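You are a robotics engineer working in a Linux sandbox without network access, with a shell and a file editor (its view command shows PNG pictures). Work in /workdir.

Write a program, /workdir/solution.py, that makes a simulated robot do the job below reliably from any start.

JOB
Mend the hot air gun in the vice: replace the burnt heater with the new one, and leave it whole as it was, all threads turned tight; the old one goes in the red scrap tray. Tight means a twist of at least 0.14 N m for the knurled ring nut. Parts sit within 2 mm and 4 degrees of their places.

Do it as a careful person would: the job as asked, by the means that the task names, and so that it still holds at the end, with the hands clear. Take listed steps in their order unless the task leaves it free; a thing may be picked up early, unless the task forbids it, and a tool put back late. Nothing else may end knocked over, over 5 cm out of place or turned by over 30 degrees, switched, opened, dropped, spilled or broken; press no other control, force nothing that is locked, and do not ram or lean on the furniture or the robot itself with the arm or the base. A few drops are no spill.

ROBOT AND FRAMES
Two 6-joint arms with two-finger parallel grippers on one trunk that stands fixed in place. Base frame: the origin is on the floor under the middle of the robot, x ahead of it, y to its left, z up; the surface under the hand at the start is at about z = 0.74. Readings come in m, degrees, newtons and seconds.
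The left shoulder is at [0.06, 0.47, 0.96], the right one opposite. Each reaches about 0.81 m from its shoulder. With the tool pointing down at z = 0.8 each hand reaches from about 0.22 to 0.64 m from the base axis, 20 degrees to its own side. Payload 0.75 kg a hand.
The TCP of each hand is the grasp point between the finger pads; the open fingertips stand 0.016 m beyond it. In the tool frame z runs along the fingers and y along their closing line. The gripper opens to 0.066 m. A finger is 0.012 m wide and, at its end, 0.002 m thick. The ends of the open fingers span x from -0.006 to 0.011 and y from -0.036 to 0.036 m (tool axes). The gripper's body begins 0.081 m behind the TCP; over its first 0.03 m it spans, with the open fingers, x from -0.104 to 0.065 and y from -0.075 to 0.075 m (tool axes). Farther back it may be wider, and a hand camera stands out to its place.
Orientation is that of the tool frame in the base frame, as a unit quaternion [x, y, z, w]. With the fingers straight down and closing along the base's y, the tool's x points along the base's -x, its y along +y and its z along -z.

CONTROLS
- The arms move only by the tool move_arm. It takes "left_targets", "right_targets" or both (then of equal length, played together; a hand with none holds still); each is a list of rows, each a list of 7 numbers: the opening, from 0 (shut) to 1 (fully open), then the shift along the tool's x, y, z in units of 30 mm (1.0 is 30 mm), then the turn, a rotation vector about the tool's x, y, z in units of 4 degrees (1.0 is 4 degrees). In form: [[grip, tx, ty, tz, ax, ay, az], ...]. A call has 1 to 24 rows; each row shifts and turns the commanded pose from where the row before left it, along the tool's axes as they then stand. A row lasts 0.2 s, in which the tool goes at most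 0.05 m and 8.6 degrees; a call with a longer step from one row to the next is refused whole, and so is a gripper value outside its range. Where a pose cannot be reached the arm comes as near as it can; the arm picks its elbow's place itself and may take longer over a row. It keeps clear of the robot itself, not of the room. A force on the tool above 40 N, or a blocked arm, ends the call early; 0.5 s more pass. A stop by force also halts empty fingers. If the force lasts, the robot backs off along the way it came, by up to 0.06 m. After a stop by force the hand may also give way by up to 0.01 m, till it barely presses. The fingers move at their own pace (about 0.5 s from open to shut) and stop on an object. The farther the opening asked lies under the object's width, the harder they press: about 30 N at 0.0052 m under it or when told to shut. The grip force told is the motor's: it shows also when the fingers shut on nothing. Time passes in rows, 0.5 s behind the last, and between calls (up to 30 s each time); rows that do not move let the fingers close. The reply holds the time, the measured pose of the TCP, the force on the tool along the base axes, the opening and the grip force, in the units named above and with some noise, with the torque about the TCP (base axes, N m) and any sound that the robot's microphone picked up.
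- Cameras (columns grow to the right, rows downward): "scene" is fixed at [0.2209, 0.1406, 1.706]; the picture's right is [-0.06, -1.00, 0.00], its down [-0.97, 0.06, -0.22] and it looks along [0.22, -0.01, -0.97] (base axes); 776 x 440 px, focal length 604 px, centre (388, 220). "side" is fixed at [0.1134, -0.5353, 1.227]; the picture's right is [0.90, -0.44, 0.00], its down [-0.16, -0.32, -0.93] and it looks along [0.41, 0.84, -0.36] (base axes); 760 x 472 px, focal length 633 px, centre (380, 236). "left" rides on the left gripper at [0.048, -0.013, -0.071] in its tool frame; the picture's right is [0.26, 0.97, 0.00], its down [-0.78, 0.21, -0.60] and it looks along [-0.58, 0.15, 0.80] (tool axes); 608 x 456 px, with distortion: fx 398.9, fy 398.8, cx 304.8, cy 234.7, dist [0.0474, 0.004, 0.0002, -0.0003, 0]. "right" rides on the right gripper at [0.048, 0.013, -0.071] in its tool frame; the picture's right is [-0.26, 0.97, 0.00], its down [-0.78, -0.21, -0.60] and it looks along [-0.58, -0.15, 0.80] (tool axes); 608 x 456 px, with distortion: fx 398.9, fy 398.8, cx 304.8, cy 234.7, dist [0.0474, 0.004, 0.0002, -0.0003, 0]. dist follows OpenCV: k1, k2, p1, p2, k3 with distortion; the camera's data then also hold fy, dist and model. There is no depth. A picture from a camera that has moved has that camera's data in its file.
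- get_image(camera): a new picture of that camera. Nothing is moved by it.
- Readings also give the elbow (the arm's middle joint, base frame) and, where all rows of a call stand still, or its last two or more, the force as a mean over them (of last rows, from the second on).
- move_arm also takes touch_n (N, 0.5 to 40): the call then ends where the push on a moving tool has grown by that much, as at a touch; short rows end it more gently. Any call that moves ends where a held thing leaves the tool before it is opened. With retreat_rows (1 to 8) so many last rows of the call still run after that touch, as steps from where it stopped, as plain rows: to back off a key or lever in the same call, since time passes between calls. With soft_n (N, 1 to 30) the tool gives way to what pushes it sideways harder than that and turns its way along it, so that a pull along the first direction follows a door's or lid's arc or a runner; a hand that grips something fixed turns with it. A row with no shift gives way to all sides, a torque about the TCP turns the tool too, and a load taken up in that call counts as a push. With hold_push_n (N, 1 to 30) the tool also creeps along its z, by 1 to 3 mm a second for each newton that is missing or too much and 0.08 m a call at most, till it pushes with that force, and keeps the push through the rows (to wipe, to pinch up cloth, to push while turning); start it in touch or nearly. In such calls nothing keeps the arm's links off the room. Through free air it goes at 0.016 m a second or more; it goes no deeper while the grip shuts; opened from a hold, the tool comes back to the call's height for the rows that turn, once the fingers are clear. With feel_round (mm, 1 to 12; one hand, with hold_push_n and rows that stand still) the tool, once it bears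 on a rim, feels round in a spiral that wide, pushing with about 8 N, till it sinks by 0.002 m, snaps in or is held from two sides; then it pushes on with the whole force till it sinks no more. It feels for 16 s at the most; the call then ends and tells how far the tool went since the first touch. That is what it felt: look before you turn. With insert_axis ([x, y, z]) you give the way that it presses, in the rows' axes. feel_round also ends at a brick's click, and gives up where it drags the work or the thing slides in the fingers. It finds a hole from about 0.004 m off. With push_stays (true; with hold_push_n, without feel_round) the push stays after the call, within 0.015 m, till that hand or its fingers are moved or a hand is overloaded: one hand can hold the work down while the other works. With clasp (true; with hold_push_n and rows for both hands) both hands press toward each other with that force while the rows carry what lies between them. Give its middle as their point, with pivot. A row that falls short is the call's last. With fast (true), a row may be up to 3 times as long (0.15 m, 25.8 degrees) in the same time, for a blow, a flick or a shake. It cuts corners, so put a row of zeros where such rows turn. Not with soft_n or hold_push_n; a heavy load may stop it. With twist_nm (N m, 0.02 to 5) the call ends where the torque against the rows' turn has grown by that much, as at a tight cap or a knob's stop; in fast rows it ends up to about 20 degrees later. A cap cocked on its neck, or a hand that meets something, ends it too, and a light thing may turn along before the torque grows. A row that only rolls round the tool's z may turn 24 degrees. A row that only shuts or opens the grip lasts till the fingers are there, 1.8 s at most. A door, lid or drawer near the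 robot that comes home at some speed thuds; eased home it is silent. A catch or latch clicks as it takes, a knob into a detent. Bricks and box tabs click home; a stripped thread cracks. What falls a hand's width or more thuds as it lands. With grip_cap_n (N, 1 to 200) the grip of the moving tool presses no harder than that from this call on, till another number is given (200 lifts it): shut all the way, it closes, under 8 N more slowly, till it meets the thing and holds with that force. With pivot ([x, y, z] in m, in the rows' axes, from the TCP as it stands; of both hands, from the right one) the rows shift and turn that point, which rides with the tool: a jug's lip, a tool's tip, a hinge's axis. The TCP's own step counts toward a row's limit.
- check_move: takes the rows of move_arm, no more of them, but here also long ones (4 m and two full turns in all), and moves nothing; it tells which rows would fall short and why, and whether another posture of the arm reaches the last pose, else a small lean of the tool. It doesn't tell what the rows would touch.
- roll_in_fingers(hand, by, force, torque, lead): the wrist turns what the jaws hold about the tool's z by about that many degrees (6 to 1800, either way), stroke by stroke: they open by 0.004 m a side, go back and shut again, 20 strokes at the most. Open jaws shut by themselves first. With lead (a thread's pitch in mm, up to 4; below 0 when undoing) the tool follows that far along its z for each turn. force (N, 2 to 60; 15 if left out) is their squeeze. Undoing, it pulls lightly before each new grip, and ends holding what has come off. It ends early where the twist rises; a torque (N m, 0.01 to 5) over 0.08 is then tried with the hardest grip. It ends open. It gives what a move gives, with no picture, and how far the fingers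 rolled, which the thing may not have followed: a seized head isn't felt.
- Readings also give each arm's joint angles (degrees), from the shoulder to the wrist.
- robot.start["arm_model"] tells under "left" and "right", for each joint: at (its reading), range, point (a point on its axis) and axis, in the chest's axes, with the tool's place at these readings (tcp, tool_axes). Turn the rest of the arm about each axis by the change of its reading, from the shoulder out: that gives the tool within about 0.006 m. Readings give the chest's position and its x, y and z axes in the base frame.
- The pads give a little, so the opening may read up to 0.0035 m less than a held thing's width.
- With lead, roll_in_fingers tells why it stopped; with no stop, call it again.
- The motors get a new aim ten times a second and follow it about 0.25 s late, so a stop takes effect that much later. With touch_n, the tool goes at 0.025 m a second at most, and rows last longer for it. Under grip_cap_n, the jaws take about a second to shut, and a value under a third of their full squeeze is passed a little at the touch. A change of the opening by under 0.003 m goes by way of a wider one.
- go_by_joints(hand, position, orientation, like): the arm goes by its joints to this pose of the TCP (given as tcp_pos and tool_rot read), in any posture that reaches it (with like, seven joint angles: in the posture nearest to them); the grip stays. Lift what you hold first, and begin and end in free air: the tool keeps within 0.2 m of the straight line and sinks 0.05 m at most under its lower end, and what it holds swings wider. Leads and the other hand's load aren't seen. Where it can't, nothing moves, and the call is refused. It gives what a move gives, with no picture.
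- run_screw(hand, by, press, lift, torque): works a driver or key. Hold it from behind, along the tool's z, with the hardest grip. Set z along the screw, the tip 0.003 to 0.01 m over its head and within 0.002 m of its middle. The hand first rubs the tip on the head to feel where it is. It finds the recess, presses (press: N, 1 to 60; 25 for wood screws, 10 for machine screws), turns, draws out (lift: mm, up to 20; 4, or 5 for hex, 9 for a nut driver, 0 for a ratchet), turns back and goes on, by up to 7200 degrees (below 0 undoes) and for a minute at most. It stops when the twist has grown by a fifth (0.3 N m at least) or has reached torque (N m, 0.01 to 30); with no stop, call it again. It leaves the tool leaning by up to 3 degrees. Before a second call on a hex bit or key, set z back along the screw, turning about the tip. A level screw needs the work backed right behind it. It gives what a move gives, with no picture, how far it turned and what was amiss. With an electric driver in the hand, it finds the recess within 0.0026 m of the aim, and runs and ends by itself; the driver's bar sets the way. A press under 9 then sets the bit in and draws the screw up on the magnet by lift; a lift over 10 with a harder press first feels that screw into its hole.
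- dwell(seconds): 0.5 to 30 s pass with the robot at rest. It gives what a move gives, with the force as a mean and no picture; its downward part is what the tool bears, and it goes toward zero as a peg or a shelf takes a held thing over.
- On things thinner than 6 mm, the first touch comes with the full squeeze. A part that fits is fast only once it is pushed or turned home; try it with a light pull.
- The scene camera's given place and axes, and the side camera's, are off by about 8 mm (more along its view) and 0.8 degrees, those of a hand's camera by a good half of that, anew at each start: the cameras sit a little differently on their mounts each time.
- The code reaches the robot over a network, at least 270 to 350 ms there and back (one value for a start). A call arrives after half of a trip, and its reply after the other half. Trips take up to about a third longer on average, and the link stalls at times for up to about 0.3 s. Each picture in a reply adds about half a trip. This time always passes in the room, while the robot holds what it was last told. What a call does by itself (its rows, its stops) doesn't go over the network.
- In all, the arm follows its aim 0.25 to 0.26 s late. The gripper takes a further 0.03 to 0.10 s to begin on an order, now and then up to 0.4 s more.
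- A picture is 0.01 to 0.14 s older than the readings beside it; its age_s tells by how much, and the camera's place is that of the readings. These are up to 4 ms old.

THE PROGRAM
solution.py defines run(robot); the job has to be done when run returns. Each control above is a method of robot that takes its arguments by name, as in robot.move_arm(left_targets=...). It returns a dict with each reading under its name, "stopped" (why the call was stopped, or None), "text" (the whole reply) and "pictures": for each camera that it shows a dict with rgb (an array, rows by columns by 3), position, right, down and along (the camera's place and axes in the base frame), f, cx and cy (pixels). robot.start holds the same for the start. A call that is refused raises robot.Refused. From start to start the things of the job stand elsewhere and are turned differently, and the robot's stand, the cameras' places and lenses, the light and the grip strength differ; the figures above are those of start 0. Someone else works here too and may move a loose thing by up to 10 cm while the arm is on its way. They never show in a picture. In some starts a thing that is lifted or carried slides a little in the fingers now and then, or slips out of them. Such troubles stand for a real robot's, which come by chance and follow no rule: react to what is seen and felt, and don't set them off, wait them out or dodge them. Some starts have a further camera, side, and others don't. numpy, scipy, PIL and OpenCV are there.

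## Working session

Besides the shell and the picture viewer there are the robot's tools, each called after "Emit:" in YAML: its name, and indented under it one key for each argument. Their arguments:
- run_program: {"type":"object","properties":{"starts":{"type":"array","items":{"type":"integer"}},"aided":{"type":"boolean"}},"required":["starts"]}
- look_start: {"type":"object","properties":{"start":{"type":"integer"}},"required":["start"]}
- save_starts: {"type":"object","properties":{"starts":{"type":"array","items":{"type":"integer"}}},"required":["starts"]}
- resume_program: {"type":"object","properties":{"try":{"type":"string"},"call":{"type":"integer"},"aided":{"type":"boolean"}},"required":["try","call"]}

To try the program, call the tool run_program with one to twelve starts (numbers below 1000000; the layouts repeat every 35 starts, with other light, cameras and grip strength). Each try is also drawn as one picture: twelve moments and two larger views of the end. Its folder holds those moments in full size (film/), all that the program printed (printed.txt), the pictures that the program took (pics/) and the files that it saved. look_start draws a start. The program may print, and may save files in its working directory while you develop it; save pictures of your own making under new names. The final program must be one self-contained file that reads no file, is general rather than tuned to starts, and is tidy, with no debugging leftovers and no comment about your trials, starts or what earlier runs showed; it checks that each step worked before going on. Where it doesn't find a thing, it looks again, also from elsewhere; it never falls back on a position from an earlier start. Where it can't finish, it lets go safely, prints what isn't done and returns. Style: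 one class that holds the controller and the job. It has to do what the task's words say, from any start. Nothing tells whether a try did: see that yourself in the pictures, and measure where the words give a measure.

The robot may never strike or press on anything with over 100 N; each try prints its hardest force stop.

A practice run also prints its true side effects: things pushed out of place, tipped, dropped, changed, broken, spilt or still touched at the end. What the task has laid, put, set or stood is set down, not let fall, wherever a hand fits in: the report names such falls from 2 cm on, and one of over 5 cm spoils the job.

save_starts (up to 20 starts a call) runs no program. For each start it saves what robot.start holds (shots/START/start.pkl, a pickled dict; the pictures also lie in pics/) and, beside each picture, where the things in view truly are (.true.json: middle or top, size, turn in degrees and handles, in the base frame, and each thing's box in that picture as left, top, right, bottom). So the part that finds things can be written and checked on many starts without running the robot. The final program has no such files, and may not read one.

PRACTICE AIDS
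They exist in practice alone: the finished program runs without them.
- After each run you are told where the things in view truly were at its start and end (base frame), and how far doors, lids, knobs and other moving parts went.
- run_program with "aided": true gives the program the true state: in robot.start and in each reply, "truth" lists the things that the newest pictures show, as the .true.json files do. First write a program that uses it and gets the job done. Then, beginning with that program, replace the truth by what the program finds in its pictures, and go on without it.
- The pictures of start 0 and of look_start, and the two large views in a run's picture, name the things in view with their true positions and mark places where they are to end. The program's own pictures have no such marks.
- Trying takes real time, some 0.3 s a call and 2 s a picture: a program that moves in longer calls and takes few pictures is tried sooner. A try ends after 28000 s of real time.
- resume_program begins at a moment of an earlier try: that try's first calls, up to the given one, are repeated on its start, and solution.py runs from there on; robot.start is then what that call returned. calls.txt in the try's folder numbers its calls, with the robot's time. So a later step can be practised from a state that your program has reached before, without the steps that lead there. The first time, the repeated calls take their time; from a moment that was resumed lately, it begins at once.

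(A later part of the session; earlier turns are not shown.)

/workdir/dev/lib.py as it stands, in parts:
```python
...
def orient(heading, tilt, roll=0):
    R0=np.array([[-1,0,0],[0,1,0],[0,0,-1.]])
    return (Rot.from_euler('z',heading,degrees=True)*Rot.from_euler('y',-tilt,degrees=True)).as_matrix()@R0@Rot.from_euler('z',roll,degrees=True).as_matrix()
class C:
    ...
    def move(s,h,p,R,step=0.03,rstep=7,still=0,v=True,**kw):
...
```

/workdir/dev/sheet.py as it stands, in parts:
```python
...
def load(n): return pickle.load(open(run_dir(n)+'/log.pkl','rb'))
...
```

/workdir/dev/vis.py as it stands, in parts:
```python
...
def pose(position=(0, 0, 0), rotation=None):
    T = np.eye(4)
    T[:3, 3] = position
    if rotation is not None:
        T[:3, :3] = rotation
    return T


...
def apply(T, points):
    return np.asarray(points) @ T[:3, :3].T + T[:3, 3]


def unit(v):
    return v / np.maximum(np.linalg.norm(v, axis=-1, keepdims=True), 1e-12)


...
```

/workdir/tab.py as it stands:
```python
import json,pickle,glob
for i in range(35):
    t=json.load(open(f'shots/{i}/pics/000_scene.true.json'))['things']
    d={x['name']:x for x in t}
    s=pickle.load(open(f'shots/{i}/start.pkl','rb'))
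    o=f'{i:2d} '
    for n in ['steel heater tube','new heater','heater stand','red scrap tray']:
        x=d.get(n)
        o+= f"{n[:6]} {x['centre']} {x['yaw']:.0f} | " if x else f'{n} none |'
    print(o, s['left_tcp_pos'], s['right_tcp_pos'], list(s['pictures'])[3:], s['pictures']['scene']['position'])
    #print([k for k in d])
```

```bash
cd /workdir; cat dev/ba.py; cat solution.py; cat dev/sheet.py
```

```text
import sys; sys.path.insert(0,'/workdir/dev')
from sheet import *
from models import *
np.set_printoptions(suppress=True,precision=2,linewidth=200)
class Var:
    def __init__(s,T,sig,T0=None): s.T=T.copy(); s.T0=(T if T0 is None else T0).copy(); s.sig=np.array(sig,float)*np.r_[[1e-3]*3,[np.pi/180]*3]
def adj(T):
    R,p=T[:3,:3],T[:3,3]; S=np.array([[0,-p[2],p[1]],[p[2],0,-p[0]],[-p[1],p[0],0]])
    return np.block([[R,S@R],[np.zeros((3,3)),R]])
def rel(o,it):  # it=(name,bodyvar,Tfix,used, [in camera-parent])
    B=it[1].T@it[2] if it[1] is not None else it[2]
    return inv(o.cam.T)@B
def bundle(obs,builders,g,free,widths,gsig=3.0,verbose=True,spacing=4):
    g0=dict(g); V=[]
    for o in obs:
        for v in [o.cam]+[it[1] for it in o.items]:
            if v is not None and v not in V: V.append(v)
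    ix={id(v):len(free)+6*i for i,v in enumerate(V)}; N=len(free)+6*len(V)
    for wd in widths:
        M={k:f(g) for k,f in builders.items()}
        dM=[{k:f({**g,p:g[p]+0.002}) for k,f in builders.items()} for p in free]
        H=np.zeros((N,N)); b=np.zeros(N); st=[]
        for o in obs:
            scene=[(M[it[0]],rel(o,it)) for it in o.items]+getattr(o,'extra',[]); o.scene=scene; o.q=[]
            for it in o.items:
                if not it[3]: continue
                T=rel(o,it); me=M[it[0]]; m=edge_points(o.view,me,T,scene,spacing)
                if len(m.at)<3: continue
                px,n=edge_normals(o.view,m,T); d,w=choose_edges(*edge_offers(o.view,px,n,int(2.5*wd+1)),wd)
                Jb=edge_rates(o.view,m,T,n); cols=[];J=[]
                for j,dm in enumerate(dM):
                    e=dm[it[0]]; dx=(e.a[m.edge]+m.share*(e.b[m.edge]-e.a[m.edge])-m.at)/0.002
                    if np.abs(dx).max()>1e-9: cols.append(j); J.append((Jb[:,:3]*dx).sum(1)[:,None])
                cols+=list(range(ix[id(o.cam)],ix[id(o.cam)]+6)); J.append(-Jb@adj(inv(T)))
                if it[1] is not None: cols+=list(range(ix[id(it[1])],ix[id(it[1])]+6)); J.append(Jb@adj(inv(it[2])))
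                J=np.hstack(J); W=w/(1.0+wd)**2/2
                H[np.ix_(cols,cols)]+=J.T@(W[:,None]*J); b[cols]+=J.T@(W*d)
                st.append((len(w),w.sum(),(w*d*d).sum())); o.q.append(round(w.mean(),2))
        for j,p in enumerate(free): H[j,j]+=gsig**-2; b[j]+=(g0[p]-g[p])*gsig**-2
        for v in V:
            i=ix[id(v)]; H[range(i,i+6),range(i,i+6)]+=v.sig**-2; b[i:i+6]+=unstep(inv(v.T)@v.T0)*v.sig**-2
        x=np.linalg.solve(H,b)
        for j,p in enumerate(free): g[p]+=x[j]
        for v in V: v.T=v.T@step(x[ix[id(v)]:ix[id(v)]+6])
        st=np.sum(st,0) if st else np.ones(3)
    if verbose:
        print('inl',st[1]/st[0],'rms',np.sqrt(st[2]/st[1]))
        C=np.sqrt(np.diag(np.linalg.inv(H))); print(' '.join(f'{p}={g[p]:.2f}({C[j]:.2f})' for j,p in enumerate(free)))
    return st[1]/st[0]
def acquire(o,builders,g,reach,mode='rot',count=4):
    M={k:f(g) for k,f in builders.items()}; B={k:(lambda g,m=m:m) for k,m in M.items()}
    scene=[(M[it[0]],rel(o,it)) for it in o.items]+getattr(o,'extra',[]); P=[];Nn=[];Z=[]
    for it in o.items:
        if it[3]:
            m=edge_points(o.view,M[it[0]],rel(o,it),scene,5); p,n=edge_normals(o.view,m,rel(o,it)); P.append(p);Nn.append(n);Z.append(apply(rel(o,it),m.at)[:,2])
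    P=np.vstack(P);Nn=np.vstack(Nn); z=np.median(np.concatenate(Z)); T0=o.cam.T.copy(); best=(-1,None)
    keep=o.items; o.items=[(it[0],None,it[1].T@it[2] if it[1] is not None else it[2],it[3]) for it in keep]
    for s,sc in best_shifts(edge_maps(o.view),P,Nn,reach,count):
        o.cam.T=T0@(step([0,0,0,s[1]/o.view.f[0],-s[0]/o.view.f[0],0]) if mode=='rot' else pose([-s[0]/o.view.f[0]*z,-s[1]/o.view.f[0]*z,0]))
        q=bundle([o],B,g,[],[6,5,4,3,2,1.5,1,1],verbose=False,spacing=6)
        if q>best[0]: best=(q,o.cam.T.copy())
    o.cam.T=best[1]; bundle([o],B,g,[],[1],verbose=False); o.items=keep; return best[0]
def mount(side):
    s=1 if side=='left' else -1
    al=unit(np.array([-0.5772,s*0.1535,0.8022])); ri=np.array([s*0.256,0.9667,0]); ri=unit(ri-al*(al@ri))
    return pose([0.0481,-s*0.0122,-0.071],np.c_[ri,np.cross(al,ri),al])
def finger(g,p,s):
    q=lambda k:g[p+k]
    lo=[(q('X1'),q('Y1')),(q('X1o'),q('Yo')),(q('X0'),q('Yo')),(q('X0'),q('Y0'))]; hi=[(q('x1'),q('y')),(q('x1'),q('yo')),(q('x0'),q('yo')),(q('x0'),q('y'))]
    r=np.array([[(x,s*y,z) for x,y in ring] for ring,z in((lo,-14),(hi,q('z')))])
    m=loft(r if s>0 else r[:,::-1],hide=(0,)); m.sharp[:]=False; return m
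F0={p+k:v for p in 'AB' for k,v in dict(X1=14,X1o=14,X0=-15,Y1=0,Y0=0,Yo=14,x1=6,x0=-4,y=0,yo=1.5,z=16).items()}
FB={'A':lambda g:finger(g,'A',-1),'B':lambda g:finger(g,'B',1)}
def fitems(gap,use=True): return [('A',None,pose([0,-gap/2,0]),use),('B',None,pose([0,gap/2,0]),use)]
def fblock(s):
    r=np.array([[(x1,s*y0,z),(x1,s*y1,z),(x0,s*y1,z),(x0,s*y0,z)] for z,x0,x1,y0,y1 in((-62,-30,40,5,38),(-28,-18.5,20,2.3,23),(17.5,-2.5,10.5,-1.2,3.3))],float)
    return loft(r if s>0 else r[:,::-1])
FBL={-1:fblock(-1),1:fblock(1)}
def fscene(M,gap): return [(FBL[s],inv(M)@pose([0,s*gap/2,0])) for s in(-1,1)]

def err(o,MM):
    Mi=inv(MM[o.h]); A=o.cam.T0@Mi; Bm=o.cam.T@Mi
    return np.r_[(Bm[:3,3]-A[:3,3])*1e3,Rotation.from_matrix(Bm[:3,:3]@A[:3,:3].T).as_rotvec(degrees=True)]
import sys; sys.path.insert(0,'/workdir/dev')
from lib import *
def run(robot):
    c=C(robot)
    c.cmd['left']=(np.array([0.4543,0.1027,0.9523]),orient(0,0)); c.g['left']=0
    c.cmd['right']=c.pose('right')
    c.move('left',[0.4543,0.1027,0.975],orient(0,0))
    c.settle('right',[0.425,0.03,0.875],orient(65,55)); c.pic('right'); c.tr('burnt')
    c.roll(-60); c.pic('right'); c.tr('burnt')
    c.roll(120); c.pic('right'); c.tr('burnt')
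    c.roll(-60)
    c.move('right',[0.36,-0.1,0.92],orient(65,45),v=False)
    c.move('left',[0.465,0.275,0.97],orient(0,0),v=False)
    c.settle('left',[0.465,0.275,0.825],orient(0,0)); c.pic('left'); c.tr('burnt')
    p,R=c.cmd['left']; c.move('left',p-[0,0,0.028],R,step=0.005); c.pic('left'); c.tr('burnt')
    c.grip('left',1,v=False); c.extra(); c.pic('left'); c.tr('burnt')
    c.move('left',[0.465,0.275,0.95],orient(0,0),v=False)
    c.settle('left',[0.445,0.105,0.90],orient(0,0)); c.pic('left')
    c.settle('left',[0.475,0.105,0.875],orient(0,-10)); c.pic('left')
    c.settle('left',[0.455,0.09,0.875],orient(-60,0)); c.pic('left')
    c.settle('left',[0.39,0.15,0.87],orient(-40,15)); c.pic('left')
    c.move('left',[0.35,0.25,0.98],orient(-40,0),v=False);c.pic('scene')
    c.save()
import sys,pickle,glob,numpy as np,cv2
def run_dir(n):
    return sorted(glob.glob(f'/workdir/runs/{int(n):03d}_*'))[0]
def load(n): return pickle.load(open(run_dir(n)+'/log.pkl','rb'))
def sheet(ims,name,cols=3,w=608,h=456,labels=None):
    rows=(len(ims)+cols-1)//cols
    W=np.zeros((rows*h,cols*w,3),np.uint8)
    for j,im in enumerate(ims):
        k=min(w/im.shape[1],h/im.shape[0]); im=cv2.resize(im,None,fx=k,fy=k,interpolation=cv2.INTER_AREA if k<1 else cv2.INTER_CUBIC)[:h,:w].copy()
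        cv2.putText(im,str(labels[j] if labels else j),(5,20),0,0.6,(255,255,0),2)
        W[(j//cols)*h:(j//cols)*h+im.shape[0],(j%cols)*w:(j%cols)*w+im.shape[1]]=im
    cv2.imwrite(name,W[...,::-1])
def gam(im,g=0.6): return (255*(im/255.)**g).astype(np.uint8)
if __name__=='__main__':
    L=load(sys.argv[1]); idx=eval(sys.argv[2]) if len(sys.argv)>2 else range(len(L))
    cols=int(sys.argv[3]) if len(sys.argv)>3 else 3
    w=int(sys.argv[4]) if len(sys.argv)>4 else 608
    sheet([gam(L[i]['pic']['rgb'],0.75) for i in idx],'/workdir/pics/z.png',cols,w,w*3//4,labels=[f"{i} {L[i]['cam']} {L[i]['tag']}" for i in idx])
```

View /workdir/start0/pics/000_scene.png

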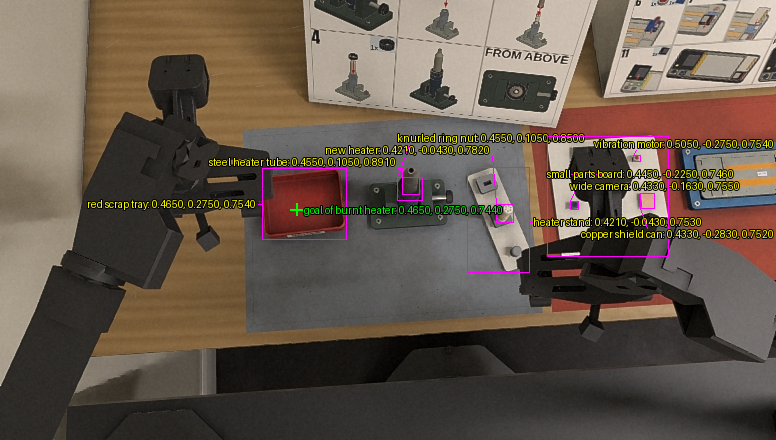

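View /workdir/start0/pics/000_side.png

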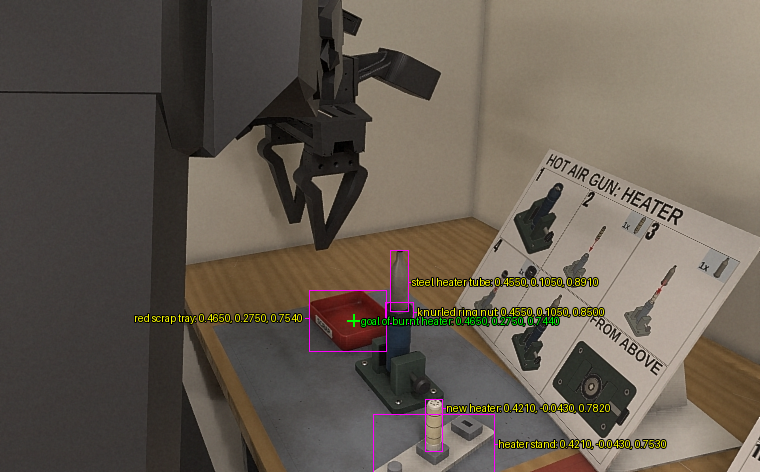

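```bash
cd /workdir; python3 tab.py | head -40; python3 -c "
import pickle,json,numpy as np
s=pickle.load(open('shots/0/start.pkl','rb'))
print(s.keys()); print(json.dumps(s['arm_model']['left'])); print(s['text'][:300] if 'text' in s else '')
g=pickle.load(open('dev/g2.pkl','rb'));
print(type(g))
gg=g if isinstance(g,dict) else g[0]
print({k:round(float(v),2) for k,v in gg.items()})
f=pickle.load(open('dev/f2.pkl','rb')); print(f)
print(open('shots/0/pics/000_scene.true.json').read()[:3500])
"; ls shots/0/pics
```

```text
 0 steel  [0.455, 0.105, 0.891] -90 | new he [0.421, -0.043, 0.782] -74 | heater [0.421, -0.043, 0.753] -74 | red sc [0.465, 0.275, 0.754] -87 |  [0.3828, 0.326, 1.0833] [0.2841, -0.0573, 1.0529] ['side'] [0.2209 0.1406 1.706 ]
 1 steel  [0.505, 0.155, 0.891] -90 | new he [0.46, -0.002, 0.782] -75 | heater [0.46, -0.002, 0.753] -75 | red sc [0.515, 0.325, 0.754] -87 |  [0.3688, 0.2797, 1.0543] [0.3471, -0.07, 1.0276] ['side'] [0.2317 0.0389 1.7422]
 2 steel  [0.405, 0.155, 0.891] -90 | new he [0.412, 0.004, 0.782] -90 | heater [0.412, 0.004, 0.753] -90 | red sc [0.415, 0.325, 0.754] -87 |  [0.3574, 0.4036, 1.0749] [0.2896, -0.0067, 1.0275] ['side'] [0.1199 0.2668 1.7004]
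 3 steel  [0.455, 0.105, 0.891] -90 | new he [0.446, -0.063, 0.782] -89 | heater [0.446, -0.063, 0.753] -89 | red sc [0.465, 0.275, 0.754] -87 |  [0.2988, 0.191, 1.101] [0.2795, -0.0764, 1.0879] ['side'] [ 0.2062 -0.0581  1.6595]
 4 steel  [0.405, 0.155, 0.891] -90 | new he [0.382, 0.01, 0.782] -124 | heater [0.382, 0.01, 0.753] -124 | red sc [0.415, 0.325, 0.754] -87 |  [0.3551, 0.2952, 1.0869] [0.2895, 0.0173, 1.0272] ['side'] [0.0477 0.1111 1.6955]
 5 steel  [0.505, 0.155, 0.891] -90 | new he [0.47, 0.02, 0.782] -115 | heater [0.47, 0.02, 0.753] -115 | red sc [0.515, 0.325, 0.754] -87 |  [0.3296, 0.3246, 1.0748] [0.29, 0.0004, 1.0271] ['side'] [0.2188 0.2297 1.7023]
 6 steel  [0.405, 0.155, 0.891] -90 | new he [0.382, -0.013, 0.782] -71 | heater [0.382, -0.013, 0.753] -71 | red sc [0.415, 0.325, 0.754] -87 |  [0.2871, 0.3043, 1.1608] [0.2894, -0.0031, 1.0273] ['side'] [0.5649 0.1037 1.6954]
 7 steel  [0.455, 0.105, 0.891] -90 | new he [0.415, -0.047, 0.782] -103 | heater [0.415, -0.047, 0.753] -103 | red sc [0.465, 0.275, 0.754] -87 |  [0.3471, 0.2969, 1.094] [0.3531, -0.0252, 1.0279] ['side'] [0.1772 0.0716 1.7382]
 8 steel  [0.455, 0.105, 0.891] -90 | new he [0.354, -0.021, 0.782] -90 | heater [0.354, -0.021, 0.753] -90 | red sc [0.465, 0.275, 0.754] -87 |  [0.324, 0.2645, 1.1148] [0.2893, -0.0198, 1.0594] ['side'] [0.2036 0.221  1.7462]
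 9 steel  [0.455, 0.105, 0.891] -90 | new he [0.406, -0.074, 0.782] -87 | heater [0.406, -0.074, 0.753] -87 | red sc [0.465, 0.275, 0.754] -87 |  [0.3007, 0.1872, 1.0788] [0.2833, -0.0634, 1.0832] ['side'] [ 0.1627 -0.131   1.7199]
10 steel  [0.405, 0.105, 0.891] -90 | new he [0.325, -0.03, 0.782] -124 | heater [0.325, -0.03, 0.753] -124 | red sc [0.415, 0.275, 0.754] -87 |  [0.2927, 0.1997, 1.1399] [0.3524, -0.0297, 1.0267] ['side'] [ 0.2126 -0.0419  1.6928]
11 steel  [0.455, 0.105, 0.891] -90 | new he [0.498, -0.026, 0.782] -91 | heater [0.498, -0.026, 0.753] -91 | red sc [0.465, 0.275, 0.754] -87 |  [0.3728, 0.3087, 1.0745] [0.3445, -0.0837, 1.0287] ['side'] [ 0.2154 -0.0757  1.6786]
12 steel  [0.405, 0.105, 0.891] -90 | new he [0.312, -0.032, 0.782] -124 | heater [0.312, -0.032, 0.753] -124 | red sc [0.415, 0.275, 0.754] -87 |  [0.3892, 0.3279, 1.0762] [0.3502, -0.0535, 1.0281] ['side'] [0.2067 0.0744 1.7809]
13 steel  [0.455, 0.105, 0.891] -90 | new he [0.448, -0.049, 0.782] -85 | heater [0.448, -0.049, 0.753] -85 | red sc [0.465, 0.275, 0.754] -87 |  [0.2836, 0.2131, 1.1186] [0.2882, -0.0349, 1.0784] ['side'] [0.1908 0.0668 1.7388]
14 steel  [0.505, 0.105, 0.891] -90 | new he [0.477, -0.049, 0.782] -89 | heater [0.477, -0.049, 0.753] -89 | red scrap tray none | [0.279, 0.2195, 1.1594] [0.3414, -0.0928, 1.0278] ['side'] [0.1584 0.0857 1.6596]
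15 steel  [0.455, 0.105, 0.891] -90 | new he [0.438, -0.047, 0.782] -58 | heater [0.438, -0.047, 0.753] -58 | red sc [0.465, 0.275, 0.754] -87 |  [0.3866, 0.3428, 1.061] [0.2841, -0.0596, 1.0737] ['side'] [0.364  0.2077 1.7035]
16 steel  [0.455, 0.105, 0.891] -90 | new he [0.357, -0.054, 0.782] -122 | heater [0.357, -0.054, 0.753] -122 | red sc [0.465, 0.275, 0.754] -87 |  [0.3271, 0.261, 1.0911] [0.3533, -0.0259, 1.0264] ['side'] [0.517  0.1548 1.7905]
17 steel  [0.455, 0.105, 0.891] -90 | new he [0.56, -0.063, 0.782] -77 | heater [0.56, -0.063, 0.753] -77 | red sc [0.465, 0.275, 0.754] -87 |  [0.2779, 0.2203, 1.1351] [0.3514, -0.0458, 1.027] ['side'] [0.3484 0.3123 2.0751]
18 steel  [0.405, 0.155, 0.891] -90 | new he [0.357, 0.038, 0.782] -79 | heater [0.357, 0.038, 0.753] -79 | red sc [0.415, 0.325, 0.754] -87 |  [0.31, 0.282, 1.1513] [0.2895, -0.0081, 1.0275] ['side'] [0.092  0.1648 1.6733]
19 steel  [0.405, 0.105, 0.891] -90 | new he [0.33, 0.001, 0.782] -122 | heater [0.33, 0.001, 0.753] -122 | red sc [0.415, 0.275, 0.754] -87 |  [0.3492, 0.3134, 1.1321] [0.3536, -0.0159, 1.0268] ['side'] [0.2368 0.1479 1.734 ]
20 steel  [0.455, 0.105, 0.891] -90 | new he [0.395, -0.067, 0.782] -79 | heater [0.395, -0.067, 0.753] -79 | red sc [0.465, 0.275, 0.754] -87 |  [0.3223, 0.2669, 1.1204] [0.3422, -0.0889, 1.0284] ['side'] [0.1283 0.1139 1.6773]
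21 steel  [0.455, 0.155, 0.891] -90 | new he [0.375, 0.029, 0.782] -91 | heater [0.375, 0.029, 0.753] -91 | red sc [0.465, 0.325, 0.754] -87 |  [0.3647, 0.3192, 1.0838] [0.2899, 0.0105, 1.027] ['side'] [0.1302 0.244  1.7061]
22 steel  [0.405, 0.205, 0.891] -90 | new he [0.375, 0.037, 0.782] -103 | heater [0.375, 0.037, 0.753] -103 | red sc [0.415, 0.375, 0.754] -87 |  [0.2779, 0.3981, 1.1289] [0.2896, -0.0029, 1.0274] ['side'] [0.098  0.2435 1.6828]
23 steel  [0.505, 0.155, 0.891] -90 | new he [0.45, 0.011, 0.782] -69 | heater [0.45, 0.011, 0.753] -69 | red sc [0.515, 0.325, 0.754] -87 |  [0.3311, 0.2561, 1.1156] [0.2897, -0.0055, 1.0267] ['side'] [ 0.3851 -0.1241  1.6949]
24 steel  [0.505, 0.105, 0.891] -90 | new he [0.405, 0.032, 0.782] -112 | heater [0.405, 0.032, 0.753] -112 | red sc [0.515, 0.275, 0.754] -87 |  [0.2919, 0.2011, 1.118] [0.2857, -0.0482, 1.07] ['side'] [ 0.2672 -0.0082  1.7444]
25 steel  [0.455, 0.105, 0.891] -90 | new he [0.432, -0.039, 0.782] -100 | heater [0.432, -0.039, 0.753] -100 | red sc [0.465, 0.275, 0.754] -87 |  [0.3575, 0.218, 1.0533] [0.3442, -0.0837, 1.0279] ['side'] [0.2737 0.0559 1.7185]
26 steel  [0.505, 0.155, 0.891] -90 | new he [0.439, 0.015, 0.782] -123 | heater [0.439, 0.015, 0.753] -123 | red sc [0.515, 0.325, 0.754] -87 |  [0.2893, 0.2052, 1.1176] [0.2895, -0.0058, 1.0274] ['side'] [0.0237 0.0855 2.0359]
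27 steel  [0.455, 0.105, 0.891] -90 | new he [0.44, -0.081, 0.782] -89 | heater [0.44, -0.081, 0.753] -89 | red sc [0.465, 0.275, 0.754] -87 |  [0.2861, 0.2094, 1.1293] [0.28, -0.0757, 1.0671] ['side'] [0.2348 0.2412 1.6785]
28 steel  [0.455, 0.105, 0.891] -90 | new he [0.365, -0.065, 0.782] -81 | heater [0.365, -0.065, 0.753] -81 | red sc [0.465, 0.275, 0.754] -87 |  [0.3041, 0.1819, 1.0897] [0.3431, -0.087, 1.0281] ['side'] [ 0.1968 -0.1334  1.7304]
29 steel  [0.405, 0.105, 0.891] -90 | new he [0.348, -0.009, 0.782] -116 | heater [0.348, -0.009, 0.753] -116 | red sc [0.415, 0.275, 0.754] -87 |  [0.3077, 0.2837, 1.1484] [0.3514, -0.0422, 1.0265] ['side'] [-0.0486  0.0821  2.0085]
30 steel  [0.455, 0.105, 0.891] -90 | new he [0.46, 0.001, 0.782] -98 | heater [0.46, 0.001, 0.753] -98 | red sc [0.465, 0.275, 0.754] -87 |  [0.3093, 0.2817, 1.1592] [0.3447, -0.0782, 1.0282] ['side'] [0.2201 0.0307 1.7102]
31 steel  [0.455, 0.105, 0.891] -90 | new he [0.476, -0.017, 0.782] -85 | heater [0.476, -0.017, 0.753] -85 | red sc [0.465, 0.275, 0.754] -87 |  [0.2803, 0.2174, 1.1371] [0.2867, -0.0469, 1.0795] ['side'] [0.121  0.0579 2.0327]
32 steel  [0.405, 0.105, 0.891] -90 | new he [0.393, -0.015, 0.782] -69 | heater [0.393, -0.015, 0.753] -69 | red sc [0.415, 0.275, 0.754] -87 |  [0.3022, 0.2904, 1.1433] [0.2895, -0.0211, 1.06] ['side'] [0.1945 0.1682 1.6982]
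33 steel  [0.405, 0.105, 0.891] -90 | new he [0.353, -0.026, 0.782] -112 | heater [0.353, -0.026, 0.753] -112 | red sc [0.415, 0.275, 0.754] -87 |  [0.2915, 0.2017, 1.1133] [0.3449, -0.0798, 1.0281] ['side'] [0.1    0.0727 1.7319]
34 steel  [0.455, 0.105, 0.891] -90 | new he [0.372, -0.031, 0.782] -86 | heater [0.372, -0.031, 0.753] -86 | red sc [0.465, 0.275, 0.754] -87 |  [0.344, 0.2874, 1.0811] [0.3513, -0.0479, 1.0276] ['side'] [0.2262 0.0388 1.712 ]
dict_keys(['stopped', 'text', 'clock', 'left_tcp_pos', 'left_tool_rot', 'left_wrist_force', 'left_wrist_torque', 'left_finger_gap', 'left_grasp_force', 'left_joint angles', 'left_elbow', 'right_tcp_pos', 'right_tool_rot', 'right_wrist_force', 'right_wrist_torque', 'right_finger_gap', 'right_grasp_force', 'right_joint angles', 'right_elbow', 'chest position', 'chest axes', 'pictures', 'arm_model'])
{"at": [24.07, -0.55, 0.0, 86.23, -0.02, 94.97, 23.94], "range": [[-175.0, 175.0], [-104.0, 70.0], [0.0, 0.0], [2.0, 178.0], [-175.0, 175.0], [-105.0, 126.0], [-175.0, 175.0]], "point": [[0.06, 0.47, -0.048], [0.06, 0.47, 0.0], [0.06, 0.47, 0.0], [0.1117, 0.4469, 0.3006], [0.2938, 0.3656, 0.3156], [0.3849, 0.3249, 0.3231], [0.3838, 0.3254, 0.2184]], "axis": [[0.0, 0.0, -1.0], [0.4078, 0.9131, 0.0], [0.0, 0.0, 0.0], [0.4078, 0.9131, 0.0], [-0.9105, 0.4066, -0.0753], [0.4078, 0.9131, 0.0004], [0.0103, -0.005, 0.9999]], "slides": [false, false, false, false, false, false, false], "tcp": [0.3829, 0.3259, 0.1234], "tool_axes": [[-1.0, 0.0014, 0.0095], [0.0014, 1.0, 0.005], [-0.0095, 0.005, -0.9999]]}
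clock: 0.0
left_tcp_pos: [0.3828, 0.326, 1.0833]
left_tool_rot: [0.001, 1.0, 0.003, -0.004]
left_wrist_force: [0.3, -0.1, 0.6]
left_wrist_torque: [0.01, 0.02, 0.0]
left_finger_gap: 0.0659
left_grasp_force: 0.2
left_joint angles: [24.1, -0.5, 0.0, 86.2, 0.0, 95.0, 23.9]
left_elbow: [0.1121, 0.447, 1.
<class 'dict'>
{'bx': 38.26, 'by0': -62.19, 'by1': 62.31, 'bz': 9.37, 'br': 8.16, 'sx': 26.19, 'sy0': -50.31, 'sy1': 50.34, 'sr': 4.25, 'sh': 2.03, 'si': 1.83, 'sz': 2.74, 'jx': 22.13, 'ja0': 18.74, 'ja1': 36.72, 'jb0': -36.67, 'jb1': -18.81, 'jz': 55.6, 'jr': 3.05, 'kz': 36.03, 'kr': 10.87, 'k0': 60.65, 'k1': 68.21, 'rr': 3.85, 'hr': 16.87, 'h0': 18.0, 'hr0': 15.29, 'cr': 18.23, 'c0': 96.54, 'c1': 97.19, 'nr': 13.84, 'n1': 111.34, 'ni': 11.71, 'skz': 106.41, 'skx': 7.56, 'sky': 8.55, 'slx': 3.23, 'sly': 6.23, 'ur': 18.0, 'u0': 102.74, 'u1': 117.0, 'ui': 11.55, 'tr': 11.17, 'fr': 13.5, 'f0': 110.0, 'f1': 111.5, 't1': 171.75, 't2': 183.72, 'zr': 4.71, 't3': 194.0, 'zi': 3.78, 'px': 2.6, 'py': 5.6, 'pz': 8.3, 'wr': 9.0, 'wz': 17.33, 'er': 8.56, 'ez': 62.68, 'cr_': 7.56, 'cz': 66.4, 'oR': 4.0, 'orr': 1.28, 'ax': 85.0, 'ay': 25.0, 'az': 5.69, 'ar': 6.15, 'qx': 13.0, 'qy': 15.02, 'qz': 16.66, 'qr': 3.11, 'q2': 60.06, 'gx': -60.11, 'gr': 8.04, 'gz': 23.94, 'e0': 8.4}
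({'AX1': np.float64(14.0), 'AX1o': np.float64(15.231315151194014), 'AX0': np.float64(-11.234604885173406), 'AY1': 0, 'AY0': np.float64(2.6959934264351793), 'AYo': np.float64(14.30161653202566), 'Ax1': np.float64(9.019387348675842), 'Ax0': np.float64(-0.9429019087322776), 'Ay': 0, 'Ayo': np.float64(1.7925119884532783), 'Az': 16, 'BX1': np.float64(14.0), 'BX1o': np.float64(15.061770312388981), 'BX0': np.float64(-11.454845753413416), 'BY1': 0, 'BY0': np.float64(2.86430519911026), 'BYo': np.float64(14.86001133619175), 'Bx1': np.float64(9.009790012860012), 'Bx0': np.float64(-1.0189818169187128), 'By': 0, 'Byo': np.float64(1.8080804205346894), 'Bz': 16}, array([[ 0.25863738, -0.77651713, -0.57456753,  0.04760985],
       [ 0.96596354,  0.20507648,  0.15766445, -0.00921763],
       [-0.00459886, -0.59578921,  0.80312768, -0.07095809],
       [ 0.        ,  0.        ,  0.        ,  1.        ]]), [array([[ 0.2577097 , -0.77545569, -0.57641494,  0.04775516],
       [ 0.96621934,  0.20532765,  0.15575863, -0.00900511],
       [-0.00242999, -0.59708377,  0.80217521, -0.07085189],
       [ 0.        ,  0.        ,  0.        ,  1.        ]]), array([[-0.25847875, -0.77500344, -0.57667877,  0.04479751],
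       [ 0.96600917, -0.20976148, -0.15108407,  0.01841127],
       [-0.00387431, -0.596129  ,  0.80287932, -0.06309936],
       [ 0.        ,  0.        ,  0.        ,  1.        ]])])
{"time_s": 0.0, "things": [{"name": "steel heater tube", "centre": [0.455, 0.105, 0.891], "size": [0.027, 0.027, 0.086], "yaw": -90.0, "tilt": 0, "foot_top_z": [0.848, 0.934], "box": [402, 167, 419, 194]}, {"name": "new heater", "centre": [0.421, -0.043, 0.782], "size": [0.018, 0.018, 0.066], "yaw": -74.0, "tilt": 0, "foot_top_z": [0.748, 0.815], "box": [496, 204, 513, 222]}, {"name": "knurled ring nut", "centre": [0.455, 0.105, 0.85], "size": [0.036, 0.036, 0.015], "yaw": -90.0, "tilt": 0, "foot_top_z": [0.842, 0.857], "box": [397, 177, 422, 200]}, {"name": "scrap", "top": [0.465, 0.275, 0.744], "size": [0.124, 0.094], "yaw": -87.0}, {"name": "earpiece", "centre": [0.373, -0.163, 0.754], "size": [0.007, 0.015, 0.004], "yaw": -95.0, "tilt": 0, "foot_top_z": [0.752, 0.756]}, {"name": "heater stand", "centre": [0.421, -0.043, 0.753], "size": [0.05, 0.17, 0.026], "yaw": -74.0, "tilt": 0, "foot_top_z": [0.74, 0.766], "box": [467, 167, 529, 272]}, {"name": "red scrap tray", "centre": [0.465, 0.275, 0.754], "size": [0.13, 0.1, 0.028], "yaw": -87.0, "tilt": 0, "foot_top_z": [0.74, 0.768], "box": [262, 168, 346, 239]}, {"name": "wide camera", "centre": [0.433, -0.163, 0.755], "size": [0.011, 0.011, 0.005], "yaw": -98.0, "tilt": 0, "foot_top_z": [0.752, 0.757], "box": [570, 201, 578, 209]}, {"name": "main camera", "centre": [0.373, -0.225, 0.755], "size": [0.014, 0.014, 0.005], "yaw": -84.0, "tilt": 0, "foot_top_z": [0.752, 0.757]}, {"name": "main board", "centre": [0.433, -0.221, 0.754], "size": [0.032, 0.047, 0.003], "yaw": -87.0, "tilt": 0, "foot_top_z": [0.752, 0.755]}, {"name": "front camera",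 "centre": [0.373, -0.283, 0.754], "size": [0.008, 0.008, 0.004], "yaw": -86.0, "tilt": 0, "foot_top_z": [0.752, 0.756]}, {"name": "small parts board", "centre": [0.445, -0.225, 0.746], "size": [0.18, 0.2, 0.012], "yaw": -90.0, "tilt": 0, "foot_top_z": [0.74, 0.752], "box": [547, 136, 668, 256]}, {"name": "main board cover", "centre": [0.505, -0.195, 0.752], "size": [0.044, 0.051, 0.003], "yaw": -93.0, "tilt": 0, "foot_top_z": [0.75, 0.753]}, {"name": "copper shield can", "centre": [0.433, -0.283, 0.752], "size": [0.02, 0.025, 0.002], "yaw": -94.0, "tilt": 0, "foot_top_z": [0.751, 0.753], "box": [640, 193, 654, 208]}, {"name": "vibration motor", "centre": [0.505, -0.275, 0.754], "size": [0.01, 0.01, 0.004], "yaw": -90.0, "tilt": 0, "foot_top_z": [0.752, 0.756], "box": [633, 155, 640, 161]}]}
000_left.json
000_left.png
000_left.true.json
000_right.json
000_right.png
000_right.true.json
000_scene.json
000_scene.png
000_scene.true.json
000_side.json
000_side.png
000_side.true.json
```

```bash
cd /workdir; cat > dev/kin.py <<'E'
from vis import *
class Arm:
    def __init__(s,start,h):
        m=start['arm_model'][h]; k=[0,1,3,4,5,6]; s.k=k
        ch=pose(start['chest position'],np.array(start['chest axes']).T)
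        s.at=np.radians(m['at'])[k]; s.rng=np.radians(m['range'])[k]
        s.ax=unit(np.array(m['axis'])[k]@ch[:3,:3].T); s.pt=apply(ch,np.array(m['point'])[k])
        s.T0=ch@pose(m['tcp'],Rotation.from_matrix(np.array(m['tool_axes']).T).as_matrix())
    def fk(s,q):
        T=np.eye(4); A=[];P=[]
        for R,a,p in zip(Rotation.from_rotvec(s.ax*(q-s.at)[:,None]).as_matrix(),s.ax,s.pt):
            A.append(T[:3,:3]@a); P.append(apply(T,p)); T=T@pose(p-R@p,R)
        T=T@s.T0; A=np.array(A)
        return T,np.c_[np.cross(A,T[:3,3]-np.array(P)),A].T
    def ik(s,T,q):
        for _ in range(30):
            N,J=s.fk(q); e=np.r_[T[:3,3]-N[:3,3],Rotation.from_matrix(T[:3,:3]@N[:3,:3].T).as_rotvec()]
            if np.abs(e).max()<1e-6: break
            d=np.linalg.solve(J.T@J+1e-6*np.eye(6),J.T@e); q=q+d*min(1,0.4/np.abs(d).max())
        return q
E
cat > solution.py <<'E'
import sys; sys.path.insert(0,'/workdir/dev')
from lib import *
from kin import *
def run(robot):
    c=C(robot); A=Arm(robot.start,'left'); out=[]
    c.move('right',[0.25,-0.3,1.05],orient(0,0),v=False)
    c.move('left',[0.36,0.2,0.97],orient(0,0),v=False)
    c.move('left',[0.36,0.2,0.90],orient(0,0),v=False)
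    def rec(tag):
        qr=np.radians(c.last['left_joint angles'])[A.k]
        qc=A.ik(pose(*c.cmd['left']),qr); q=A.ik(pose(*c.pose('left')),qr)
        out.append(dict(tag=tag,qc=qc,q=q,qr=qr,F=np.r_[c.last['left_wrist_force'],c.last['left_wrist_torque']],J=A.fk(q)[1],t=c.last['clock'],st=c.last['stopped']))
        return qc
    q0=rec('0'); d=np.radians([.4,.4,.4,.6,.6,.6])
    for k in list(range(1,8))+list(range(6,-8,-1))+list(range(-6,3)):
        T=A.fk(q0+k*d)[0]; c.move('left',T[:3,3],T[:3,:3],v=False); rec(k)
    c.last=robot.dwell(seconds=5); rec('dwell')
    for k in (12,-12,0):
        T=A.fk(q0+k*d)[0]; c.move('left',T[:3,3],T[:3,:3],v=False); rec(k)
        c.last=robot.dwell(seconds=2); rec('dwell')
    pickle.dump(out,open('id.pkl','wb'))
E
```

```text
(no output)
```

Emit:
run_program:
  starts: [0,1,5]

```text
start 0: the program ran to its end; ended at 57 s after 40 calls; force stops 0; side effects: none; picture: runs/010_start0/film.png
truly, at the start (base frame, m): steel heater tube middle [0.455, 0.105, 0.891], turned -90.0 degrees; new heater middle [0.421, -0.043, 0.782], turned -74.0 degrees; knurled ring nut middle [0.455, 0.105, 0.85], turned -90.0 degrees; scrap top [0.465, 0.275, 0.744], turned -87.0 degrees; earpiece middle [0.373, -0.163, 0.754], turned -95.0 degrees; heater stand middle [0.421, -0.043, 0.753], turned -74.0 degrees; red scrap tray middle [0.465, 0.275, 0.754], turned -87.0 degrees; wide camera middle [0.433, -0.163, 0.755], turned -98.0 degrees; main camera middle [0.373, -0.225, 0.755], turned -84.0 degrees; main board middle [0.433, -0.221, 0.754], turned -87.0 degrees; front camera middle [0.373, -0.283, 0.754], turned -86.0 degrees; small parts board middle [0.445, -0.225, 0.746], turned -90.0 degrees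; main board cover middle [0.505, -0.195, 0.752], turned -93.0 degrees; copper shield can middle [0.433, -0.283, 0.752], turned -94.0 degrees; vibration motor middle [0.505, -0.275, 0.754], turned -90.0 degrees
truly, at the end (base frame, m): steel heater tube middle [0.455, 0.105, 0.891], turned -90.0 degrees; new heater middle [0.421, -0.043, 0.782], turned -74.0 degrees; knurled ring nut middle [0.455, 0.105, 0.85], turned -90.0 degrees; scrap top [0.465, 0.275, 0.744], turned -87.0 degrees; red scrap tray middle [0.465, 0.275, 0.754], turned -87.0 degrees; heater stand middle [0.421, -0.043, 0.753], turned -74.0 degrees; front camera middle [0.373, -0.283, 0.754], turned -86.0 degrees; main camera middle [0.373, -0.225, 0.755], turned -84.0 degrees; earpiece middle [0.373, -0.163, 0.754], turned -95.0 degrees; copper shield can middle [0.433, -0.283, 0.752], turned -94.0 degrees; main board middle [0.433, -0.221, 0.754], turned -87.0 degrees; small parts board middle [0.445, -0.225, 0.746], turned -90.0 degrees; wide camera middle [0.433, -0.163, 0.755], turned -98.0 degrees; hot air gun leaflet middle [0.703, 0.036, 0.873], turned -101.0 degrees; vibration motor middle [0.505, -0.275, 0.754], turned -90.0 degrees; empty phone frame middle [0.465, -0.45, 0.754], turned -90.0 degrees

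start 1: the program ran to its end; ended at 58 s after 40 calls; force stops 0; side effects: none; picture: runs/010_start1/film.png
truly, at the start (base frame, m): steel heater tube middle [0.505, 0.155, 0.891], turned -90.0 degrees; new heater middle [0.46, -0.002, 0.782], turned -75.0 degrees; knurled ring nut middle [0.505, 0.155, 0.85], turned -90.0 degrees; scrap top [0.515, 0.325, 0.744], turned -87.0 degrees; earpiece middle [0.423, -0.113, 0.754], turned -95.0 degrees; main camera middle [0.423, -0.175, 0.755], turned -84.0 degrees; wide camera middle [0.483, -0.113, 0.755], turned -98.0 degrees; heater stand middle [0.46, -0.002, 0.753], turned -75.0 degrees; main board middle [0.483, -0.171, 0.754], turned -87.0 degrees; front camera middle [0.423, -0.233, 0.754], turned -86.0 degrees; small parts board middle [0.495, -0.175, 0.746], turned -90.0 degrees; red scrap tray middle [0.515, 0.325, 0.754], turned -87.0 degrees; copper shield can middle [0.483, -0.233, 0.752], turned -94.0 degrees; main board cover middle [0.555, -0.145, 0.752], turned -93.0 degrees; vibration motor middle [0.555, -0.225, 0.754], turned -90.0 degrees
truly, at the end (base frame, m): steel heater tube middle [0.505, 0.155, 0.891], turned -90.0 degrees; new heater middle [0.46, -0.002, 0.782], turned -75.0 degrees; knurled ring nut middle [0.505, 0.155, 0.85], turned -90.0 degrees; scrap top [0.515, 0.325, 0.744], turned -87.0 degrees; red scrap tray middle [0.515, 0.325, 0.754], turned -87.0 degrees; heater stand middle [0.46, -0.002, 0.753], turned -75.0 degrees; front camera middle [0.423, -0.233, 0.754], turned -86.0 degrees; earpiece middle [0.423, -0.113, 0.754], turned -95.0 degrees; main camera middle [0.423, -0.175, 0.755], turned -84.0 degrees; wide camera middle [0.483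, -0.113, 0.755], turned -98.0 degrees; copper shield can middle [0.483, -0.233, 0.752], turned -94.0 degrees; main board middle [0.483, -0.171, 0.754], turned -87.0 degrees; empty phone frame middle [0.515, -0.4, 0.754], turned -90.0 degrees; small parts board middle [0.495, -0.175, 0.746], turned -90.0 degrees; hot air gun leaflet middle [0.757, 0.079, 0.873], turned -76.0 degrees; main board cover middle [0.555, -0.145, 0.752], turned -93.0 degrees

start 5: the program ran to its end; ended at 57 s after 40 calls; force stops 0; side effects: none; picture: runs/010_start5/film.png
truly, at the start (base frame, m): steel heater tube middle [0.505, 0.155, 0.891], turned -90.0 degrees; new heater middle [0.47, 0.02, 0.782], turned -115.0 degrees; knurled ring nut middle [0.505, 0.155, 0.85], turned -90.0 degrees; scrap top [0.515, 0.325, 0.744], turned -87.0 degrees; earpiece middle [0.423, -0.113, 0.754], turned -95.0 degrees; heater stand middle [0.47, 0.02, 0.753], turned -115.0 degrees; main camera middle [0.423, -0.175, 0.755], turned -84.0 degrees; wide camera middle [0.483, -0.113, 0.755], turned -98.0 degrees; red scrap tray middle [0.515, 0.325, 0.754], turned -87.0 degrees; main board middle [0.483, -0.171, 0.754], turned -87.0 degrees; small parts board middle [0.495, -0.175, 0.746], turned -90.0 degrees; copper shield can middle [0.483, -0.233, 0.752], turned -94.0 degrees; main board cover middle [0.555, -0.145, 0.752], turned -93.0 degrees; vibration motor middle [0.555, -0.225, 0.754], turned -90.0 degrees
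truly, at the end (base frame, m): steel heater tube middle [0.505, 0.155, 0.891], turned -90.0 degrees; new heater middle [0.47, 0.02, 0.782], turned -115.0 degrees; knurled ring nut middle [0.505, 0.155, 0.85], turned -90.0 degrees; scrap top [0.515, 0.325, 0.744], turned -87.0 degrees; red scrap tray middle [0.515, 0.325, 0.754], turned -87.0 degrees; heater stand middle [0.47, 0.02, 0.753], turned -115.0 degrees; earpiece middle [0.423, -0.113, 0.754], turned -95.0 degrees; front camera middle [0.423, -0.233, 0.754], turned -86.0 degrees; wide camera middle [0.483, -0.113, 0.755], turned -98.0 degrees; main camera middle [0.423, -0.175, 0.755], turned -84.0 degrees; hot air gun leaflet middle [0.736, 0.217, 0.873], turned -99.0 degrees; copper shield can middle [0.483, -0.233, 0.752], turned -94.0 degrees; main board middle [0.483, -0.171, 0.754], turned -87.0 degrees; small parts board middle [0.495, -0.175, 0.746], turned -90.0 degrees; empty phone frame middle [0.515, -0.4, 0.754], turned -90.0 degrees; main board cover middle [0.555, -0.145, 0.752], turned -93.0 degrees
```

```bash
cd /workdir; cat > /tmp/a.py <<'E'
import pickle,numpy as np,cv2
np.set_printoptions(suppress=True,precision=2,linewidth=200)
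W=np.full((3*260,6*260,3),255,np.uint8)
for r,s in enumerate((0,1,5)):
    o=pickle.load(open(f'runs/010_start{s}/id.pkl','rb'))
    qc=np.degrees([x['qc'] for x in o]); q=np.degrees([x['q'] for x in o]); tau=np.array([x['J'].T@x['F'] for x in o])
    for j in range(6):
        P=np.c_[130+j*260+(qc[:,j]-qc[0,j])*16,130+r*260-(q[:,j]-qc[0,j])*16].astype(np.int32)
        cv2.line(W,(j*260+10,r*260+250),(j*260+250,r*260+10),(200,200,200))
        cv2.polylines(W,[P],False,(255,0,0))
        for p in P: cv2.circle(W,tuple(int(v) for v in p),2,(0,0,255),-1)
    print(s,np.degrees(o[0]['qr']),np.degrees(o[0]['q']))
    for i in (7,21,30,31,32,33,34,35,36,37): print(o[i]['tag'],qc[i]-q[i],tau[i],o[i]['t'])
cv2.imwrite('pics/z.png',W)
E
python3 /tmp/a.py
```

```text
0 [ 42.   14.4 101.3  -0.2  63.8  42.2] [ 42.01  14.45 101.21  -0.2   63.79  42.28]
7 [ 0.22  0.48  0.56  0.31  0.18 -0.07] [-0.62 -1.05 -0.96 -0.32 -0.27 -0.03] 13.3
-7 [-0.17 -1.53 -0.46  0.15 -0.2  -0.2 ] [-0.26  1.91  1.11  0.02  0.13  0.06] 27.9
2 [ 0.08  0.61  0.11  0.36  0.27 -0.18] [-0.49 -0.73  0.25 -0.31  0.36 -0.02] 37.8
dwell [ 0.05  0.38  0.08  0.28  0.12 -0.28] [ 0.23 -0.5   0.46  0.07  0.41  0.01] 43.6
12 [ 0.17  0.69  0.35  0.65  0.42 -0.05] [-0.4  -1.   -0.78 -0.26 -0.21 -0.01] 45.0
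dwell [0.07 0.5  0.26 0.52 0.29 0.03] [-0.07 -0.9  -0.6  -0.04 -0.1  -0.02] 47.9
-12 [-0.16 -1.33 -0.57 -0.16 -0.58 -0.24] [0.37 1.94 1.22 0.3  0.22 0.05] 50.1
dwell [-0.13 -1.28 -0.23  0.01 -0.51 -0.15] [0.13 2.   1.16 0.18 0.1  0.04] 52.9
0 [0.16 0.76 0.27 0.46 0.29 0.19] [ 0.1  -1.48 -1.41 -0.06 -0.48 -0.07] 54.5
dwell [0.17 0.65 0.24 0.3  0.1  0.15] [-0.15 -0.91 -0.6  -0.11 -0.15 -0.03] 57.3
1 [ 41.9  14.5 100.9  -0.1  63.8  41.8] [ 41.83  14.43 100.92  -0.1   63.86  41.83]
7 [0.18 0.44 0.69 0.25 0.16 0.26] [-0.1  -1.2  -1.24 -0.07 -0.43 -0.03] 13.7
-7 [-0.12 -1.52 -0.4  -0.09 -0.54 -0.26] [ 0.36  1.76  0.68  0.18 -0.13 -0.04] 28.7
2 [-0.05  0.69  0.47  0.26  0.23  0.08] [-0.13 -1.14 -1.06 -0.15 -0.26 -0.06] 38.4
dwell [-0.11  0.64  0.2   0.27  0.23  0.01] [-0.43 -0.94 -0.48 -0.22  0.06 -0.02] 44.2
12 [0.25 0.27 0.9  0.39 0.2  0.01] [-0.32 -0.98 -1.06 -0.22 -0.38 -0.08] 45.7
dwell [0.22 0.19 0.69 0.46 0.08 0.07] [-0.19 -0.93 -0.59 -0.1  -0.08 -0.02] 48.5
-12 [-0.15 -1.88  0.02 -0.1  -0.95 -0.35] [0.14 2.4  1.51 0.21 0.25 0.06] 50.8
dwell [-0.14 -1.79  0.16  0.24 -0.54 -0.26] [ 0.22  1.58  0.6   0.13 -0.09 -0.02] 53.7
0 [-0.07  0.83  0.47  0.47  0.02 -0.39] [-0.25 -1.38 -1.18 -0.23 -0.34 -0.08] 55.3
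dwell [-0.1   0.8   0.22  0.39  0.05 -0.39] [-0.09 -1.07 -0.75 -0.13 -0.13 -0.05] 58.2
5 [ 41.9  14.5 101.1   0.1  63.7  41.8] [ 41.88  14.56 101.09   0.07  63.73  41.82]
7 [ 0.18  0.41  0.62  0.57  0.11 -0.23] [-0.25 -0.88 -0.65 -0.21 -0.2  -0.04] 13.6
-7 [-0.14 -1.54 -0.49 -0.11 -0.41  0.07] [-0.05  1.74  1.03  0.07  0.14  0.03] 28.2
2 [ 0.13  0.43  0.47  0.46  0.01 -0.06] [-0.31 -0.95 -0.29 -0.21  0.08 -0.05] 37.6
dwell [-0.01  0.38  0.26  0.55  0.03 -0.24] [-0.39 -0.55 -0.03 -0.25  0.1  -0.05] 43.4
12 [ 0.13  0.63  0.34  0.8   0.49 -0.15] [-0.19 -0.89 -0.83 -0.21 -0.29 -0.04] 44.9
dwell [-0.09  0.55  0.14  0.71  0.3  -0.33] [-0.05 -0.61  0.18 -0.08  0.24  0.01] 47.7
-12 [-0.21 -1.44 -0.48 -0.23 -0.66 -0.26] [-0.02  1.58  0.79  0.1   0.05  0.03] 49.9
dwell [-0.06 -1.38 -0.16 -0.28 -0.59  0.04] [ 0.48  1.76  0.76  0.28 -0.05  0.04] 52.7
0 [0.12 0.61 0.46 0.65 0.1  0.06] [-0.08 -1.02 -0.88 -0.1  -0.28 -0.02] 54.4
dwell [0.06 0.47 0.3  0.49 0.07 0.07] [-0.16 -0.56 -0.5  -0.14 -0.23 -0.04] 57.2
```

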